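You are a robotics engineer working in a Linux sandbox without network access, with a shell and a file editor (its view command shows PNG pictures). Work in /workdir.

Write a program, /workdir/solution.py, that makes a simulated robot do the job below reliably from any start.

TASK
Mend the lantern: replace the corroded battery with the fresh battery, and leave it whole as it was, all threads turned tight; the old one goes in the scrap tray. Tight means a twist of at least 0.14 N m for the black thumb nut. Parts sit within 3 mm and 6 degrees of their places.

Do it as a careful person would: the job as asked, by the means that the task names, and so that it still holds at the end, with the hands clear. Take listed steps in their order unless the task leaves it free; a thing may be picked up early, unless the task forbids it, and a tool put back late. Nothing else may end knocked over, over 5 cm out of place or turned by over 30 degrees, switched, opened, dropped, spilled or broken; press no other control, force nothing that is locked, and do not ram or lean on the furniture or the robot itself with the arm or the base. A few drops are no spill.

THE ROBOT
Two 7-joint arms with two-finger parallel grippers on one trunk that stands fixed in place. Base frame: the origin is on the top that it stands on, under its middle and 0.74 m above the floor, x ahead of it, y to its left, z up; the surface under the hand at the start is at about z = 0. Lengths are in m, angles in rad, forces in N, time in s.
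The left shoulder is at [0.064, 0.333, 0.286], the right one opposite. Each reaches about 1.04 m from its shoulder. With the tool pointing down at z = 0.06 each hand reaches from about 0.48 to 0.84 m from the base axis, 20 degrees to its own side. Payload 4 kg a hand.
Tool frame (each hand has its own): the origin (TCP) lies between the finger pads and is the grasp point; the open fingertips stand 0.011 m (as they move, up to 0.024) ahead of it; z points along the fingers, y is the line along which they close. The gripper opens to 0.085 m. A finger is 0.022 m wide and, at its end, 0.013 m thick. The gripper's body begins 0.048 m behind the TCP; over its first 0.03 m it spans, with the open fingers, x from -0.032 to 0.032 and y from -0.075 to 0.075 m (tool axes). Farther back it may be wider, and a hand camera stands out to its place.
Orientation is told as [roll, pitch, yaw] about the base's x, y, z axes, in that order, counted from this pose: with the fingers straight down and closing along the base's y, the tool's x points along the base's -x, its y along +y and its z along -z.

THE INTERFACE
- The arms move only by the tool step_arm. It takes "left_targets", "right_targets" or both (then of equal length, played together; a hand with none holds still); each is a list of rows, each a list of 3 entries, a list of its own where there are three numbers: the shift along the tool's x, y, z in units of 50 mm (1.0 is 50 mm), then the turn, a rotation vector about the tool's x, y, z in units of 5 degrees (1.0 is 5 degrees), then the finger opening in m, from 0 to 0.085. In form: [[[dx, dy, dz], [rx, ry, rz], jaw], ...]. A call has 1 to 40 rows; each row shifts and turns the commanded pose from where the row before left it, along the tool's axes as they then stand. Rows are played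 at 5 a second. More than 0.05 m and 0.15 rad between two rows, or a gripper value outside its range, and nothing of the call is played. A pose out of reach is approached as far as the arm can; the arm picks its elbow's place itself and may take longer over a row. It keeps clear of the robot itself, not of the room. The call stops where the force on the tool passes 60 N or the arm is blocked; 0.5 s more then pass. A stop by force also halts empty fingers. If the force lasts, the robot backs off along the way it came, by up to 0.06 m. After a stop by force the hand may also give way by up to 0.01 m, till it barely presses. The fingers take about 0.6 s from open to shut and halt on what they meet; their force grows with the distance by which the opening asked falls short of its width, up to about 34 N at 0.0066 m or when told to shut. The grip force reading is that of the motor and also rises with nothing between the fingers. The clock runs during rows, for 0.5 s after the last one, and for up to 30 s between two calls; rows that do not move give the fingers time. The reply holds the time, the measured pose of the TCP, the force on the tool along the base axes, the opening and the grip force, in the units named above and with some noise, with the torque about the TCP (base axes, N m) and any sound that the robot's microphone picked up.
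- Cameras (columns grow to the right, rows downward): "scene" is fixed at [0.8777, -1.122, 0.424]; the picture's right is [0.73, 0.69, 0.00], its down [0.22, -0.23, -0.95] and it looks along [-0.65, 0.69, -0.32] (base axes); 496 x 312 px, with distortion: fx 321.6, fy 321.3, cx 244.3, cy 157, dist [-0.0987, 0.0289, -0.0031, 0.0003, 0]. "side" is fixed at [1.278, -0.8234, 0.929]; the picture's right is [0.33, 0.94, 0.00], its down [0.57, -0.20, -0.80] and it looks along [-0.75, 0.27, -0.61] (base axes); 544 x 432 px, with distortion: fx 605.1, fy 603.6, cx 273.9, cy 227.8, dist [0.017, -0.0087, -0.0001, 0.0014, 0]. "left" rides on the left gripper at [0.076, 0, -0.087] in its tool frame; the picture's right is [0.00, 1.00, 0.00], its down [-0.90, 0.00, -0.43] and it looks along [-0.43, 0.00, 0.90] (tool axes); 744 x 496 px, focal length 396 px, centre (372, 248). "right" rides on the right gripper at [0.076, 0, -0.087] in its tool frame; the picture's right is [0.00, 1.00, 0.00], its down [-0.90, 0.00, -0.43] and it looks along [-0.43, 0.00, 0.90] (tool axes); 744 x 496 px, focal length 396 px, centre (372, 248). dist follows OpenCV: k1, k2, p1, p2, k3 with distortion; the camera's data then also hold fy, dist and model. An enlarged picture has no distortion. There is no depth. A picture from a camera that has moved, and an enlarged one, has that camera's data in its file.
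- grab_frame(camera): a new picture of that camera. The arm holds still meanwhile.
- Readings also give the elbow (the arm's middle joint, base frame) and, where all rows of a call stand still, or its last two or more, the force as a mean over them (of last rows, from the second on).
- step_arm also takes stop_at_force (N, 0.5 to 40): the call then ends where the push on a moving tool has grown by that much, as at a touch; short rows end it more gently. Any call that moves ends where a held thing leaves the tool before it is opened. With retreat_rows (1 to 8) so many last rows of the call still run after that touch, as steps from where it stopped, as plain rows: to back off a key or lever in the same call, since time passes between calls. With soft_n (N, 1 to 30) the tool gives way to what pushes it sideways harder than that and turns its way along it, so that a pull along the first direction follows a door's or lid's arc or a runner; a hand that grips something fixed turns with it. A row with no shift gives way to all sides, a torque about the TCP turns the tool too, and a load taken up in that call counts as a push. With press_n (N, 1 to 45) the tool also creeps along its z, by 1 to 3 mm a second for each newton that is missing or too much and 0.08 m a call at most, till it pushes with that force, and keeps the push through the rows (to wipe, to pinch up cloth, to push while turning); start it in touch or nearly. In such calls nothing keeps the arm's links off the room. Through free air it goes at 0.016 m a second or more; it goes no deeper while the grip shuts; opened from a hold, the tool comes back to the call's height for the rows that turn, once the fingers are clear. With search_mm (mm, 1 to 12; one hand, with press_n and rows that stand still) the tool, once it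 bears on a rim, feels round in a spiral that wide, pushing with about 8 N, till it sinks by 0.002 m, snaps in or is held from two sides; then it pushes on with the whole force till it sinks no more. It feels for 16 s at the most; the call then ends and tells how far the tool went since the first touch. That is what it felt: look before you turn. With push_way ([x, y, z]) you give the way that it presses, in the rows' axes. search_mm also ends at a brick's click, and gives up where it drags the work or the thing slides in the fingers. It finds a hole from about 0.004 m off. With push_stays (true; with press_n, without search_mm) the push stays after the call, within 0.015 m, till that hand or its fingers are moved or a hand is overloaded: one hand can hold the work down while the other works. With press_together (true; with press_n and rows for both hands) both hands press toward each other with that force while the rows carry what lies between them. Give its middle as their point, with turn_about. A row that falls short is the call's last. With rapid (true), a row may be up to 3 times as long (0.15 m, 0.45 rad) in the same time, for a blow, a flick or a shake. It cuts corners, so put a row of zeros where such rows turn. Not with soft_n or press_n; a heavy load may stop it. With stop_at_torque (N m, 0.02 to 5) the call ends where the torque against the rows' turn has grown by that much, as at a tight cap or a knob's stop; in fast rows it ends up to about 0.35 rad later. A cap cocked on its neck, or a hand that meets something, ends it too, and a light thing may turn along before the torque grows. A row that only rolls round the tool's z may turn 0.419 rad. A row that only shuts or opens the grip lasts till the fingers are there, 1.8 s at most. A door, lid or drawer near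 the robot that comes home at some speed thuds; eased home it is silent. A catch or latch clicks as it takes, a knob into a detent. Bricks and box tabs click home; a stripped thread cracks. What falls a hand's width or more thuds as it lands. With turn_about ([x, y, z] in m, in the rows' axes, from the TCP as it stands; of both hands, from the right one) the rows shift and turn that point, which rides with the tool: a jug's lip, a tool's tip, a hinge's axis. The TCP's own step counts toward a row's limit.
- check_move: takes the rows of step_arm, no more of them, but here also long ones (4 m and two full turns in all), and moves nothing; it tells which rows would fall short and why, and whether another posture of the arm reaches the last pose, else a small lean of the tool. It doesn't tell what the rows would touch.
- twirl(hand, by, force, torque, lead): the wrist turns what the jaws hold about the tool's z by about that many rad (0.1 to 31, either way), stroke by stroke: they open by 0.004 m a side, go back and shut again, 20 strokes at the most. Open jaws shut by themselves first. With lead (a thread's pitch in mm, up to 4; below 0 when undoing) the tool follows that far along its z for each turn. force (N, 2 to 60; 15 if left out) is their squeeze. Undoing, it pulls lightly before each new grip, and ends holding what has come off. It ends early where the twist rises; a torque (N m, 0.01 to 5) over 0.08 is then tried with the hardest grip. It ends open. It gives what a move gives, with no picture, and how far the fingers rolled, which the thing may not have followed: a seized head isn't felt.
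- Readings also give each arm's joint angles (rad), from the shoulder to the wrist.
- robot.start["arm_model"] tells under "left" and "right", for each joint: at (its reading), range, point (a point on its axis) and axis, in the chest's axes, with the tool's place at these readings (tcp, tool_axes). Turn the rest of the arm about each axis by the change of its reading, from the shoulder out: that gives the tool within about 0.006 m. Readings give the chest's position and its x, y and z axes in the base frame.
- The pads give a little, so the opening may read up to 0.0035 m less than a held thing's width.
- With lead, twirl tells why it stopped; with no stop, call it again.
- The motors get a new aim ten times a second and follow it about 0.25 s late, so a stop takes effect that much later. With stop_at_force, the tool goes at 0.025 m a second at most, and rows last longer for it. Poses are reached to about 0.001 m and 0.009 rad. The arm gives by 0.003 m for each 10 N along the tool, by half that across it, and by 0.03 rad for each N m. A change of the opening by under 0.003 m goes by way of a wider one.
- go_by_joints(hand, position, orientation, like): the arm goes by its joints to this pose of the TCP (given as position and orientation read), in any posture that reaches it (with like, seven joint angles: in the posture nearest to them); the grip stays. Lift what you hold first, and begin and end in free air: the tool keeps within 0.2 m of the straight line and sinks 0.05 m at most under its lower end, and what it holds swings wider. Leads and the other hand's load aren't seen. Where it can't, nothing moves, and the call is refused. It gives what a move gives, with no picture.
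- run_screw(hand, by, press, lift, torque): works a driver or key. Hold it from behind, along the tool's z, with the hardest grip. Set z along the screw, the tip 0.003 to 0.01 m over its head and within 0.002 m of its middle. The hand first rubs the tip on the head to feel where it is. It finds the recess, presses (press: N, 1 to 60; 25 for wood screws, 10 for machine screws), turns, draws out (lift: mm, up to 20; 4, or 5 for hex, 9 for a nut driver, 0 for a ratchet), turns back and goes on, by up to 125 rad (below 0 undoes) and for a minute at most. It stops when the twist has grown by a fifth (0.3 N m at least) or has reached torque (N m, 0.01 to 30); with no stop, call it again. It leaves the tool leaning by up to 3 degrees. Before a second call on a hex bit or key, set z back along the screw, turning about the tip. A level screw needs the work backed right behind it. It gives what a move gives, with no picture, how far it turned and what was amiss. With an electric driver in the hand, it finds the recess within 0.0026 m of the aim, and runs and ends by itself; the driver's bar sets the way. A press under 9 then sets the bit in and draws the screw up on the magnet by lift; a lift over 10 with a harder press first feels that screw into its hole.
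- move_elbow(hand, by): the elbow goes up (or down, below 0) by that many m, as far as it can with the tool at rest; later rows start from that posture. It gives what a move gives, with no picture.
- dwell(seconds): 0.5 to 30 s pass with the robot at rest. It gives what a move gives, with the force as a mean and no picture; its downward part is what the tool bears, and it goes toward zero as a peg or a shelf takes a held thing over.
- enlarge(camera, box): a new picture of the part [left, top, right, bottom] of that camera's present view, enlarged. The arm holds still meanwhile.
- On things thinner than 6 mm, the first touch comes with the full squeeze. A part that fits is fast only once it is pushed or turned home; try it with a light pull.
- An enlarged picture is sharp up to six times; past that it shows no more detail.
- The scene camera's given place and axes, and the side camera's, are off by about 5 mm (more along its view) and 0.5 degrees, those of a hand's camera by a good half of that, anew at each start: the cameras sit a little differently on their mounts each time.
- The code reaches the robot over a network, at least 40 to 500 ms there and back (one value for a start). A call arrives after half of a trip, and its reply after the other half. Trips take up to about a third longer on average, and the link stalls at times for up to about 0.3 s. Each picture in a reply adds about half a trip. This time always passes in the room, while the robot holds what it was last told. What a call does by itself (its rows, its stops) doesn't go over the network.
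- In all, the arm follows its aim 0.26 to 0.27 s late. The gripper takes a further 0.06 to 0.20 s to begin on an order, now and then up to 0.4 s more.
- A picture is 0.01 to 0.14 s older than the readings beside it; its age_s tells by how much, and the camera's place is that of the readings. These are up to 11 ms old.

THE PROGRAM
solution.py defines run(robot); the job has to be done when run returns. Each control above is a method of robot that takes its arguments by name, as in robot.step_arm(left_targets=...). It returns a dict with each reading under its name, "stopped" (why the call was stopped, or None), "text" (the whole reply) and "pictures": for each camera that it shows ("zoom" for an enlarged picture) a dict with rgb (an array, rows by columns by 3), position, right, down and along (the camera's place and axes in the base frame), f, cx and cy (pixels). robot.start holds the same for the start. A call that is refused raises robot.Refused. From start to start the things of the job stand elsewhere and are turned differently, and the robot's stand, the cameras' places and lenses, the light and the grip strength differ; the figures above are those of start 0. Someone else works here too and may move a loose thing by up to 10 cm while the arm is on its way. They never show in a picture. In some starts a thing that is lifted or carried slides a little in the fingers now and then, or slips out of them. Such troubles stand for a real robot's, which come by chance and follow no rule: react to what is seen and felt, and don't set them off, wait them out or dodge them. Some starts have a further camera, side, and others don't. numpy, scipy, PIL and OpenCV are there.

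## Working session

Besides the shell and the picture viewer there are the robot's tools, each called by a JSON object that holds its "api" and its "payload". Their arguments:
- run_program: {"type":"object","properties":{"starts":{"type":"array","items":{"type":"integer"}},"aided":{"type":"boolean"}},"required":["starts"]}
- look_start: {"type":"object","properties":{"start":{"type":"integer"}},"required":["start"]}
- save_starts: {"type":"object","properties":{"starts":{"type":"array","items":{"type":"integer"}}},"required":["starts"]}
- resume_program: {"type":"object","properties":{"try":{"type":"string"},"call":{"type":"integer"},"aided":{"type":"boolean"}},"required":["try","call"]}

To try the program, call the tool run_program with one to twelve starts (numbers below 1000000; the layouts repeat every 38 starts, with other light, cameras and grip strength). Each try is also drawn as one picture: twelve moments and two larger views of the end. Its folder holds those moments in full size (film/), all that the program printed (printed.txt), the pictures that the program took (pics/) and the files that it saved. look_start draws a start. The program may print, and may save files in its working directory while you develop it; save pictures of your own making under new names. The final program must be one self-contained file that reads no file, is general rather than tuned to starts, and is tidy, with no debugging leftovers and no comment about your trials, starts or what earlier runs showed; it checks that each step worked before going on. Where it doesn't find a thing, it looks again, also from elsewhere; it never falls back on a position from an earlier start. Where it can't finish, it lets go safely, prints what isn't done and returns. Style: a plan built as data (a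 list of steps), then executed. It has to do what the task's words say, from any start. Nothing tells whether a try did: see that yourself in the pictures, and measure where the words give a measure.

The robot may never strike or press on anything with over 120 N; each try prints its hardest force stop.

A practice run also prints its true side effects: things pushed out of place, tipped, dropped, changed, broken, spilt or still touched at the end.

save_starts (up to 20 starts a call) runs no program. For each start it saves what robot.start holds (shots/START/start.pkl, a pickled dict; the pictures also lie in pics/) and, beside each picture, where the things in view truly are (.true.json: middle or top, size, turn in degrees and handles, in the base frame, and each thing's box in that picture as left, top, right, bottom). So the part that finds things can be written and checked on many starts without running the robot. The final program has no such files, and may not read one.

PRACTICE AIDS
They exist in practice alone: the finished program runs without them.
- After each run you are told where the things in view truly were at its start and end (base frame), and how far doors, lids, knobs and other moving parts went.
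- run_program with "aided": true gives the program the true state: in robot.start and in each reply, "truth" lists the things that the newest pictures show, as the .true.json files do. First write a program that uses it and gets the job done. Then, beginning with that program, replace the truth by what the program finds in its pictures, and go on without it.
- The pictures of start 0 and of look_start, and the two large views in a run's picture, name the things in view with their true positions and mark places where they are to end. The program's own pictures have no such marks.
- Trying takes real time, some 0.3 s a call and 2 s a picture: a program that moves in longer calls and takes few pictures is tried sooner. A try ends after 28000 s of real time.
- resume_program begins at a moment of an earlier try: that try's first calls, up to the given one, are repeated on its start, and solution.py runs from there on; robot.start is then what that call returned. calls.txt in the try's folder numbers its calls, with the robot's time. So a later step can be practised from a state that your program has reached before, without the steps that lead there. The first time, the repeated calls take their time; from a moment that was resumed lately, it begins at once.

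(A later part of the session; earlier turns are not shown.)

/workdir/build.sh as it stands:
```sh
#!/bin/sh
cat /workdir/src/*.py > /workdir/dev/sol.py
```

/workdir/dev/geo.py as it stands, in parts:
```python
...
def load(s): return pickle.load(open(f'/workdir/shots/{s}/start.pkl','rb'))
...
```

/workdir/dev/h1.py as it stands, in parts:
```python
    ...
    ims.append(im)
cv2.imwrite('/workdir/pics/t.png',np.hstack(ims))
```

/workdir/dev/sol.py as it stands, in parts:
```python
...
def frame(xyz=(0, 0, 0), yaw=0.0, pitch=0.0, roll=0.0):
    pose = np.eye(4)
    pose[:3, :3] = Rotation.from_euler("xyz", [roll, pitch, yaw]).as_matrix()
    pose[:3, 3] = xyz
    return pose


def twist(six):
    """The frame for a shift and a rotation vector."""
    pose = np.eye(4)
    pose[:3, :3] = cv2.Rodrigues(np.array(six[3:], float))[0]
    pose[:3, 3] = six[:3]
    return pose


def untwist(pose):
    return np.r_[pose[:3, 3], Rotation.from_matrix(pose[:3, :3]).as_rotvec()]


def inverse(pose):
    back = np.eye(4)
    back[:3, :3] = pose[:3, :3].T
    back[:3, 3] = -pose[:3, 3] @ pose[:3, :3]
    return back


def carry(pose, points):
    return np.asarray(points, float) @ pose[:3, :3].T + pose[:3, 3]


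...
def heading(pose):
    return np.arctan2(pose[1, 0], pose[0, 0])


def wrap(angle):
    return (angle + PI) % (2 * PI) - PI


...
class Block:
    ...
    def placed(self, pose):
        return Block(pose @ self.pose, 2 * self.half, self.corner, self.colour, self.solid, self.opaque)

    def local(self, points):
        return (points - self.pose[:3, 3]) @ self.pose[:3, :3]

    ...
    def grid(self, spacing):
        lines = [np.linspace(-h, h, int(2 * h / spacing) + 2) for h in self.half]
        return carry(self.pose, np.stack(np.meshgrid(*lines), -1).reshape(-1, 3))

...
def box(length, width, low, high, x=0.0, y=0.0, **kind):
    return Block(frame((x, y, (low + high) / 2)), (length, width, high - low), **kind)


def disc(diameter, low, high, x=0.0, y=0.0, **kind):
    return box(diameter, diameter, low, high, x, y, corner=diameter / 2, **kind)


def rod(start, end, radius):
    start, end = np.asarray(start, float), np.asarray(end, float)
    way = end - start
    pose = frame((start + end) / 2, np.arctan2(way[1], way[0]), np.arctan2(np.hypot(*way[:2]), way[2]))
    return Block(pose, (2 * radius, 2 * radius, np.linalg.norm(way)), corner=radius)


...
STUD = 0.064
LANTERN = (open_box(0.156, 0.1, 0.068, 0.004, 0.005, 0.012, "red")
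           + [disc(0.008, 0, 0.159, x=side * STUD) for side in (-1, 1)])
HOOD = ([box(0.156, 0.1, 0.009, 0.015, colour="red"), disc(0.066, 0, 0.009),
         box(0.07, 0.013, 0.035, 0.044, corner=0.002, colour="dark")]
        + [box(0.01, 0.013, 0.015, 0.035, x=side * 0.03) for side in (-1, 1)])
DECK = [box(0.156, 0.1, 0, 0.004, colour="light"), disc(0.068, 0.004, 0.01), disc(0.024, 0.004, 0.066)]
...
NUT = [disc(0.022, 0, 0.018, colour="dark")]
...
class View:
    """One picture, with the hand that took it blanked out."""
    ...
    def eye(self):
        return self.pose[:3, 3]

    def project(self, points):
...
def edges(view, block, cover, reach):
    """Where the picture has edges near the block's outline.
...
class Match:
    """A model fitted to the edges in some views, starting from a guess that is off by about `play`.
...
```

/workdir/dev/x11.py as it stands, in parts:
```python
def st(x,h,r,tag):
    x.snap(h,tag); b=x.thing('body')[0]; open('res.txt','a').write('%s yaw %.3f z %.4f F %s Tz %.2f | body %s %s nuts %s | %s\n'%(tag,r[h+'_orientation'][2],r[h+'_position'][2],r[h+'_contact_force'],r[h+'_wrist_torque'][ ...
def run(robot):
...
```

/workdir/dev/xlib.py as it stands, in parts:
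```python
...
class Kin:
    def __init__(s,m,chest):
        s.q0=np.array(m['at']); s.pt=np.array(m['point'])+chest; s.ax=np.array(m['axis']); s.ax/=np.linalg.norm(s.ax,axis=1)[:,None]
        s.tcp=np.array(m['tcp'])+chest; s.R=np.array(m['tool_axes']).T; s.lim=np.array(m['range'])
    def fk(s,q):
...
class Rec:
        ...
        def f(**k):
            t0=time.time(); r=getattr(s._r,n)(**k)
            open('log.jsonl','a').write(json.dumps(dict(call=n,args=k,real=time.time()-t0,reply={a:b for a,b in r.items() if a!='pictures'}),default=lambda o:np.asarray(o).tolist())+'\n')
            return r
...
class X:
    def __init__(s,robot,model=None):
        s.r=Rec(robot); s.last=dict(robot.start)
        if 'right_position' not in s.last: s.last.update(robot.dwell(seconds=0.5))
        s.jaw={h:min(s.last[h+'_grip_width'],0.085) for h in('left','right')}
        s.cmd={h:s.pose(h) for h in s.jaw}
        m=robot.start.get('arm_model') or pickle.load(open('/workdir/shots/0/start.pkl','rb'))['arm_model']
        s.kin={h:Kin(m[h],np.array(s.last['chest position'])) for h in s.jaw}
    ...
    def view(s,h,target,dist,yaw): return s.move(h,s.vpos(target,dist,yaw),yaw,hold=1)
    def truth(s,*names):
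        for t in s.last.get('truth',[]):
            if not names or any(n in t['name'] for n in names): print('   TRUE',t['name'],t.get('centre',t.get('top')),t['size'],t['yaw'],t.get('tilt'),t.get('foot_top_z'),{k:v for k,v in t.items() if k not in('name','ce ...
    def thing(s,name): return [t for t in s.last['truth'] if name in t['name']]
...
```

```bash
cd /workdir; cat > src/d_body.py <<'E'


# ---------------------------------------------------------------- the robot's own body

DOWN = np.diag([-1.0, 1.0, -1.0, 1.0])
WRIST = 0.31
POST = [disc(0.09, 0, 0.09), box(0.19, 0.07, 0.07, 0.125, x=-0.018), rod((0, 0, 0.1), (-0.15, 0, 0.7), 0.022),
        box(0.25, 0.3, 0.62, 0.9, x=-0.15)]


def finger_tip(jaw):
    """How far the finger tips stand ahead of the tool's origin."""
    return np.sqrt(0.0575 ** 2 - (jaw / 2 - 0.0055) ** 2) - 0.033


def fingers(jaw):
    tip = finger_tip(jaw)
    return [part for side in (-1, 1) for part in (
        box(0.022, 0.013, tip - 0.04, tip, y=side * (jaw / 2 + 0.0065)),
        box(0.027, 0.022, tip - 0.05, tip - 0.026, y=side * (jaw / 2 + 0.011)),
        box(0.038, 0.036, tip - 0.07, tip - 0.042, y=side * (jaw / 2 + 0.018)),
        box(0.038, 0.075, -0.095, -0.05, y=side * 0.0375))]


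@lru_cache(None)
def hand_balls(jaw):
    body = [box(0.064, 0.064, -0.17, -0.075), box(0.025, 0.03, -0.12, -0.08, x=-0.043),
            box(0.06, 0.026, -0.12, -0.083, x=0.068), box(0.045, 0.096, -0.165, -0.135, x=0.058)]
    points = np.vstack([block.grid(0.02) for block in fingers(jaw) + body])
    return np.c_[points, np.zeros(len(points))]


def moved_balls(pose, balls):
    return np.c_[carry(pose, balls[:, :3]), balls[:, 3]]


class Chain:
    """The joints of one arm, from robot.start["arm_model"]."""

    def __init__(self, model, chest):
        self.rest, self.range = np.array(model["at"]), np.array(model["range"])
        self.points = carry(chest, model["point"])
        self.axes = np.array(model["axis"]) @ chest[:3, :3].T
        self.axes /= np.linalg.norm(self.axes, axis=1)[:, None]
        self.tool = frame(carry(chest, model["tcp"]))
        self.tool[:3, :3] = chest[:3, :3] @ np.array(model["tool_axes"]).T
        self.shoulder = np.r_[self.points[0, :2], self.points[1, 2]]
        self.sense = np.sign(self.axes[0, 2])

    def forward(self, joints):
        """The tool's pose, and a point and the direction of each joint's axis."""
        pose, points, axes = np.eye(4), [], []
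        for point, axis, angle in zip(self.points, self.axes, joints - self.rest):
            points.append(pose[:3, :3] @ point + pose[:3, 3])
            axes.append(pose[:3, :3] @ axis)
            turn = twist(np.r_[point, axis * angle])
            turn[:3, 3] -= turn[:3, :3] @ point
            pose = pose @ turn
        return pose @ self.tool, np.array(points), np.array(axes)

    def span(self, pose):
        """The distance from shoulder to wrist."""
        return np.linalg.norm(pose[:3, 3] - WRIST * pose[:3, 2] - self.shoulder)

    def solve(self, pose):
        """Joint angles, with the elbow straight up, that put the tool there; None if there are none."""
        if not 0.252 < self.span(pose) < 0.705:
            return None
        x, y, _ = pose[:3, 3] - WRIST * pose[:3, 2] - self.shoulder
        bearing = np.arctan2(y, x)
        roll = wrap(heading(pose) - bearing)
        joints = np.array([self.sense * bearing, 0.2, 0, 1.7, 0, 1.24, self.sense * roll])
        for _ in range(25):
            tool, points, axes = self.forward(joints)
            error = np.r_[pose[:3, 3] - tool[:3, 3], cv2.Rodrigues(pose[:3, :3] @ tool[:3, :3].T)[0].ravel()]
            if np.abs(error).max() < 5e-4:
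                joints = wrap(joints)
                return joints if ((joints > self.range[:, 0]) & (joints < self.range[:, 1])).all() else None
            slope = np.vstack([np.cross(axes, tool[:3, 3] - points).T, axes.T]) * [1, 1, 0, 1, 1, 1, 1]
            change = slope.T @ np.linalg.solve(slope @ slope.T + 1e-5 * np.eye(6), error)
            joints = joints + change * min(1, 0.5 / np.abs(change).max())
        return None

    def links(self, joints):
        """The tool's pose, and the moving links as a line through shoulder, elbow, wrist and hand."""
        tool, points, _ = self.forward(joints)
        return tool, np.array([self.shoulder, points[3], points[5], carry(tool, (0, 0, -0.17))])

    def column(self):
        return [disc(0.094, 0, 0.2, *self.shoulder[:2]), disc(0.13, 0.2, 0.34, *self.shoulder[:2])]
E
./build.sh; cat > dev/vt.py <<'E'
import sys; sys.path.insert(0,'/workdir/dev')
from sol import *
import pickle
def snap(run,tag):
    d=pickle.load(open(f'/workdir/runs/{run:03d}_start0/snap_{tag}.pkl','rb')); return d
def toolpose(st,h='right'):
    r,p,y=st[h+'_orientation']; return frame(st[h+'_position'],y,p,r)@DOWN
def mkview(d,mount=np.eye(4)):
    st=d['state']; T=toolpose(st,d['cam'])
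    return View(d['pic'],mount,[b.placed(T) for b in fingers(st[d['cam']+'_grip_width'])])
def tp(d,name,k=0):
    t=[t for t in d['state']['truth'] if name in t['name']][k]
    return frame((*t['centre'][:2],t['foot_top_z'][0]),np.radians(t['yaw']))
def at(blocks,xyz): return [b.placed(frame(xyz)) for b in blocks]
def draw(view,blocks,cover=(),reach=4,scale=1,im=None):
    if im is None:
        im=view.rgb.copy(); im[view.blank]=im[view.blank]//2+np.array([0,40,60],np.uint8)
        im=cv2.resize(im,None,fx=scale,fy=scale,interpolation=cv2.INTER_CUBIC)
    for b in blocks:
        if not b.colour: continue
        p,off,pull=edges(view,b,list(blocks)+list(cover),reach)
        for u,o in zip(view.project(p),off):
            c=(255,0,255) if not np.isfinite(o) else (0,255,0) if abs(o)<1.5 else (255,255,0)
            cv2.circle(im,tuple(np.rint((u+0.5)*scale-0.5).astype(int).tolist()),1 if scale==1 else 2,c,-1)
    return im
def show(ims,cols,w=620,f='/workdir/pics/t.png'):
    ims=[cv2.resize(i,(w,w*2//3),interpolation=cv2.INTER_AREA) for i in ims]
    while len(ims)%cols: ims.append(ims[0]*0)
    cv2.imwrite(f,np.vstack([np.hstack(ims[i:i+cols]) for i in range(0,len(ims),cols)])[...,::-1])
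def fmt(P,ref=None):
    if ref is None: return '(%.4f %.4f %.4f) %.1f'%(*P[:3,3],np.degrees(heading(P)))
    e=untwist(inverse(ref)@P); return 'd(%.1f %.1f %.1f mm, %.1f %.1f %.1f deg)'%(*(e[:3]*1000),*np.degrees(e[3:]))
def sizes(view_list,blocks,cover=()):
    """mean outward offset (mm) per block and per side"""
    for i,b in enumerate(blocks):
        if not b.colour: continue
        R=[]
        for v in view_list:
            p,off,pull=edges(v,b,list(blocks)+list(cover),5)
            l=b.local(p); pl=pull@b.pose[:3,:3]
            for a,o,g in zip(l,off,pl):
                if np.isfinite(o): R.append((*a,o/np.linalg.norm(g[:2])*1000,*(g[:2]/np.linalg.norm(g[:2]))))
        R=np.array(R)
        if not len(R): continue
        out=[]
        for nm,sel in(('+x',R[:,4]>0.95),('-x',R[:,4]<-0.95),('+y',R[:,5]>0.95),('-y',R[:,5]<-0.95),('diag',np.abs(R[:,4:]).max(1)<0.9)):
            for zz,s2 in(('T',R[:,2]>=0),('B',R[:,2]<0)):
                s=sel&s2
                if s.sum()>1: out.append('%s%s %.2f(%d)'%(nm,zz,np.median(R[s,3]),s.sum()))
        print('   block',i,b.colour,' '.join(out))
CLOSED=LANTERN+at(DECK,(0,0,0.068))+at(HOOD,(0,0,0.137))+at(NUT,(STUD,0,0.152))+at(NUT,(-STUD,0,0.152))
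E
cat > dev/v1.py <<'E'
from vt import *
import time
ds=[snap(6,t) for t in('b0','b1','b2','n0','n1','n2')]
vs=[mkview(d) for d in ds]; g=tp(ds[0],'body')
t=time.time(); m=Match(CLOSED,g,vs,[],calibrate=True,reaches=(14,8,4,3,3)); print(time.time()-t)
print(fmt(m.pose),m.share,m.hits,m.doubt,fmt(vs[0].mount,np.eye(4)))
sizes(vs,[b.placed(m.pose) for b in CLOSED])
np.save('/workdir/dev/mount0.npy',vs[0].mount)
for v in vs: k=Match(CLOSED,g,[v],[]); print(fmt(k.pose,m.pose),round(k.share,2),k.hits)
show([draw(v,[b.placed(m.pose) for b in CLOSED]) for v in vs],3)
E
python3 dev/v1.py
```

```text
0.9043018817901611
(0.2774 -0.4125 -0.0000) -118.3 0.75 471 [9.59547387e-05 1.07641976e-04 9.99996424e-06 9.99985643e-06
 9.99987157e-06 2.25814145e-03] d(-0.4 0.8 -0.5 mm, 0.1 0.0 0.1 deg)
   block 0 red +xB -3.37(2)
   block 8 light +xT 0.05(3) +xB -0.74(42) -xT 0.33(2) +yT 0.05(16) -yT 0.11(16)
   block 11 red +xT 0.07(25) +xB 0.09(42) -xT -0.02(31) +yT 0.02(33) +yB -0.03(22) -yT 0.03(77)
   block 13 dark +xB -0.45(3) +yT -0.11(30) +yB -0.26(13) -yT -0.08(56) diagB 0.34(2)
   block 16 dark +xT -0.35(4) -xT 0.40(10) +yT -0.13(6) +yB -1.79(4) -yT -0.06(11) diagT 0.05(21) diagB -1.01(9)
   block 17 dark +xB -2.37(3) -xT -0.72(5) +yB -0.70(3) -yT -0.15(4) diagT -0.42(14) diagB -1.54(7)
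d(-0.1 0.0 0.0 mm, -0.0 -0.0 0.1 deg) 0.82 107
d(0.1 -0.1 0.0 mm, -0.0 -0.0 -0.1 deg) 0.79 85
d(0.2 0.0 -0.0 mm, 0.0 -0.0 -0.0 deg) 0.94 102
d(-0.1 0.0 0.0 mm, 0.0 -0.0 -0.1 deg) 0.75 77
d(-0.5 -0.7 0.0 mm, 0.0 -0.0 0.5 deg) 0.51 47
d(-0.1 0.4 0.0 mm, 0.0 -0.0 0.1 deg) 0.62 52
```

View /workdir/pics/t.png

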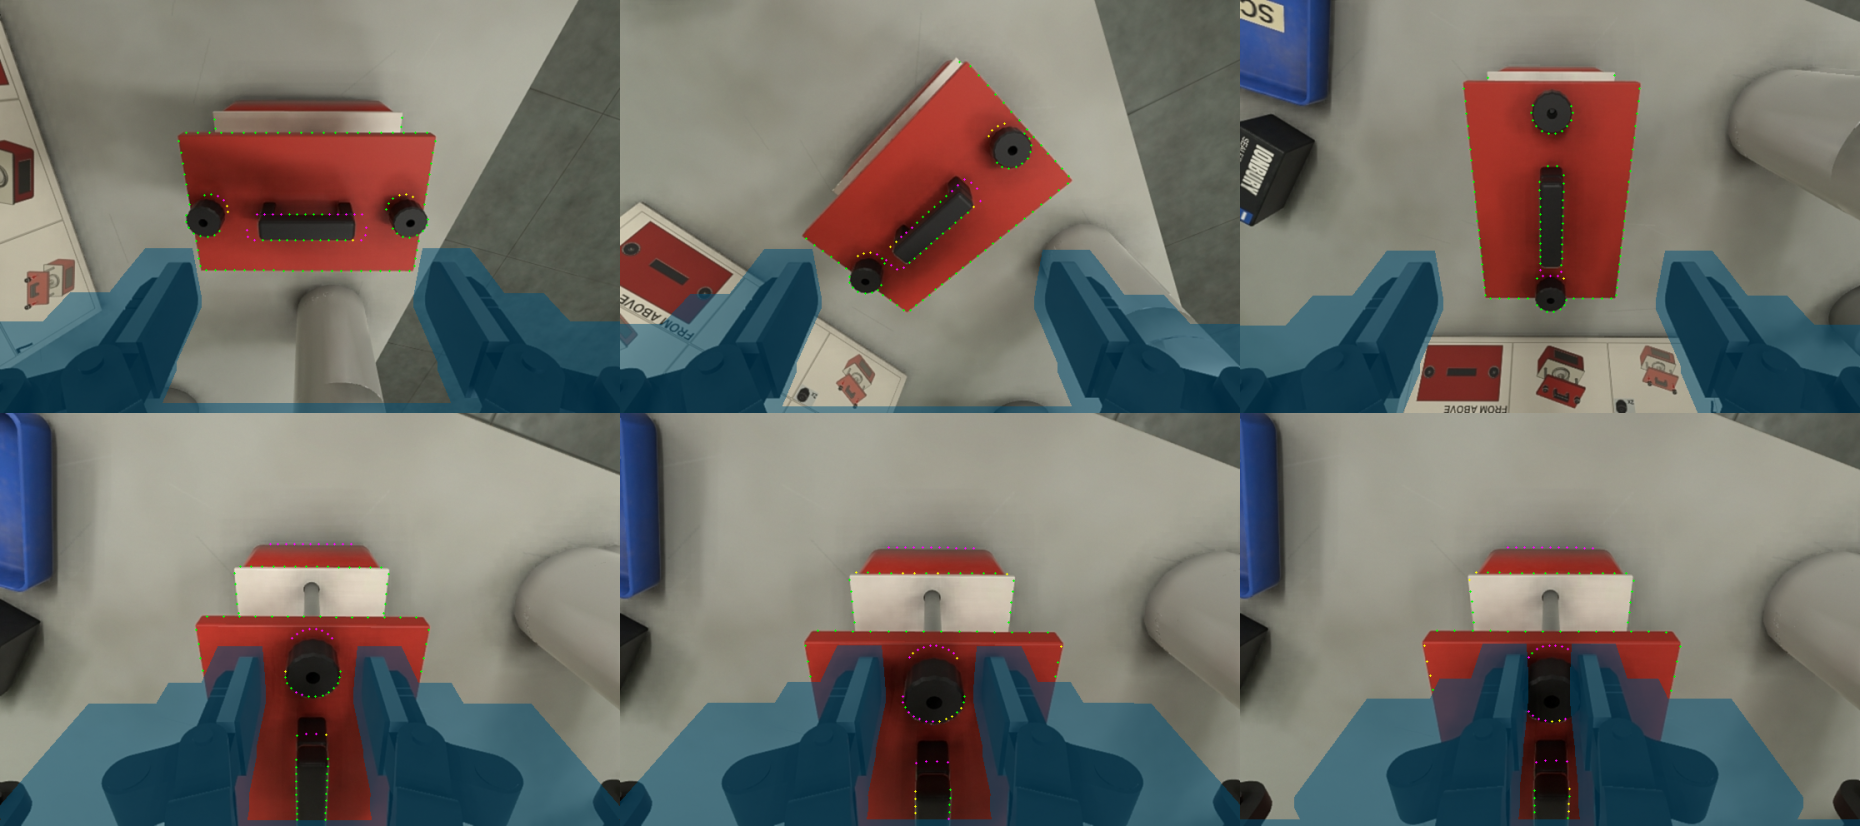

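```bash
cd /workdir; cat > dev/v2.py <<'E'
from vt import *
M=np.load('/workdir/dev/mount0.npy')
def crop(v,P,r,im,sc):
    u=((v.project(np.array([P]))[0]+0.5)*sc).astype(int); r=int(r*sc)
    im=cv2.copyMakeBorder(im,2*r,2*r,2*r,2*r,0); u+=2*r
    return im[u[1]-r*2//3:u[1]+r*2//3,u[0]-r:u[0]+r]
ims=[]
def test(run,tags,name,blocks,r,k=0,cover=[],zc=0.0):
    ds=[snap(run,t) for t in tags]; vs=[mkview(d,M) for d in ds]; g=tp(ds[0],name,k)
    m=Match(blocks,g,vs,cover); print(name,tags,fmt(m.pose,g),round(m.share,2),m.hits,np.round(m.doubt[:2]*1000,2))
    B=[b.placed(m.pose) for b in blocks]; sizes(vs,B,cover)
    for v in vs[:2]: ims.append(crop(v,m.pose[:3,3]+[0,0,zc],r,draw(v,B,cover,scale=3),3))
if __name__=='__main__':
    test(16,['e0','e2','e1','e3','e4'],'body',LANTERN,190,zc=0.04)
    test(9,['in0','in1','in2'],'body',LANTERN+at(BAR,(-0.031,0,0.052))+at(CORRODED,(0,0,0.005)),170,zc=0.04)
    test(9,['globepark'],'globe',GLOBE,120,zc=0.04)
    test(13,['bar3'],'nut',NUT,70,0)
    test(13,['bat5','fr0'],'fresh',FRESH,150,zc=0.03)
    test(13,['bat5'],'scrap tray',TRAY,200)
    test(9,['deckpark'],'deck',DECK,220)
    test(9,['hoodpark'],'hood',HOOD,280)
    test(9,['globe0'],'globe',GLOBE,140,zc=0.04)
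    show(ims,3)
E
python3 dev/v2.py
```

```text
body ['e0', 'e2', 'e1', 'e3', 'e4'] d(0.6 0.2 -0.0 mm, -0.0 -0.0 -0.1 deg) 0.85 222 [0.12 0.06]
   block 0 red +xT -0.81(30) -xT -0.12(41) +yT -0.44(97) -yT -0.05(59) diagT 0.09(12)
body ['in0', 'in1', 'in2'] d(-0.2 0.1 -0.0 mm, 0.0 0.0 0.5 deg) 0.77 311 [0.1  0.07]
   block 0 red +xT -1.28(21) -xT -1.22(21) +yT -0.14(42) -yT -0.49(63) diagT -0.25(11)
   block 8 yellow +xT 0.04(12) +xB -0.77(13) -xT -0.01(27) -xB -0.91(11) +yT -0.48(5) -yT 0.70(6)
   block 9 any +xT -1.46(12) +xB 0.77(4) -xT -1.05(12) -xB 0.47(4) +yT -0.58(24) +yB -0.02(11) -yT -0.22(37)
   block 10 red +xB -2.03(5) -xT 0.40(5) +yT -0.47(2) +yB -0.34(2) -yT -0.70(3) -yB -0.70(2)
   block 11 blue +xT -2.09(2) +xB -1.84(4) -xT 0.52(4) +yT -1.43(3) +yB -1.54(3) -yT 0.25(2)
globe ['globepark'] d(-0.1 -0.1 -0.0 mm, 0.0 -0.0 -5.0 deg) 0.66 55 [0.15 0.17]
   block 0 shade +xB 0.12(4) -xT -2.46(5) +yT -2.73(5) -yT -2.69(5) diagT -2.52(12) diagB 0.24(9)
   block 1 shade +xT -0.73(4) +xB -0.69(2) -xT 0.09(2) -xB 0.04(3) +yT -0.29(4) -yT -0.30(3) -yB -0.15(2) diagT -0.28(10) diagB -0.16(12)
nut ['bar3'] d(0.8 0.6 -0.0 mm, -0.0 -0.0 24.0 deg) 0.59 10 [0.26 0.31]
   block 0 dark +xB -2.86(2) -xT -0.33(2) +yB -1.68(2) -yT 0.12(3) diagT -0.17(5) diagB -1.80(2)
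fresh ['bat5', 'fr0'] d(-1.9 0.3 -0.0 mm, -0.0 -0.0 0.1 deg) 0.74 73 [0.3  0.13]
   block 0 dark +xT -0.51(4) -xT -2.57(2) +yT -0.17(26) -yT -0.14(14) -yB -1.28(5)
   block 1 red +xB -0.55(3) -xT -0.49(2) -xB -0.32(2) +yT 0.73(2) +yB 0.69(2) -yT -0.99(2) -yB -0.94(2)
   block 2 blue +xB -0.53(3) -xT -0.75(2) -xB 0.13(3) +yT 0.65(2) +yB 0.70(2) -yT -0.29(2) -yB -0.22(2)
scrap tray ['bat5'] d(0.2 -0.4 -0.0 mm, -0.0 -0.0 -0.1 deg) 0.82 59 [0.18 0.2 ]
   block 0 blue +xT -0.11(15) -xT -1.20(13) +yT -0.27(19) -yT -0.94(19) diagT 0.43(4)
deck ['deckpark'] d(0.8 -0.8 -0.0 mm, 0.0 -0.0 -0.0 deg) 1.0 71 [0.12 0.1 ]
   block 0 light +xT -0.00(14) -xT -0.02(14) +yT 0.01(22) -yT 0.03(21)
hood ['hoodpark'] d(0.1 0.1 0.0 mm, 0.0 0.0 0.2 deg) 0.89 80 [0.09 0.07]
   block 0 red +xT 0.03(14) -xT 0.28(8) +yT 0.16(14) -yT 0.19(14)
   block 2 dark +xB -1.61(2) +yT 0.04(15) -yT 0.07(16)
globe ['globe0'] d(0.4 -0.5 -0.0 mm, -0.0 -0.0 -9.7 deg) 0.56 46 [0.2  0.16]
   block 0 shade +xB 0.67(4) -xT -2.55(5) +yT -3.00(3) +yB 2.00(2) -yT -2.67(5) diagT -2.58(11) diagB 1.21(10)
   block 1 shade +xT -1.00(3) +xB -1.02(3) -xT -0.07(3) -xB 0.01(3) +yT -0.43(4) -yB -0.13(4) diagT -0.01(10) diagB -0.45(10)
```

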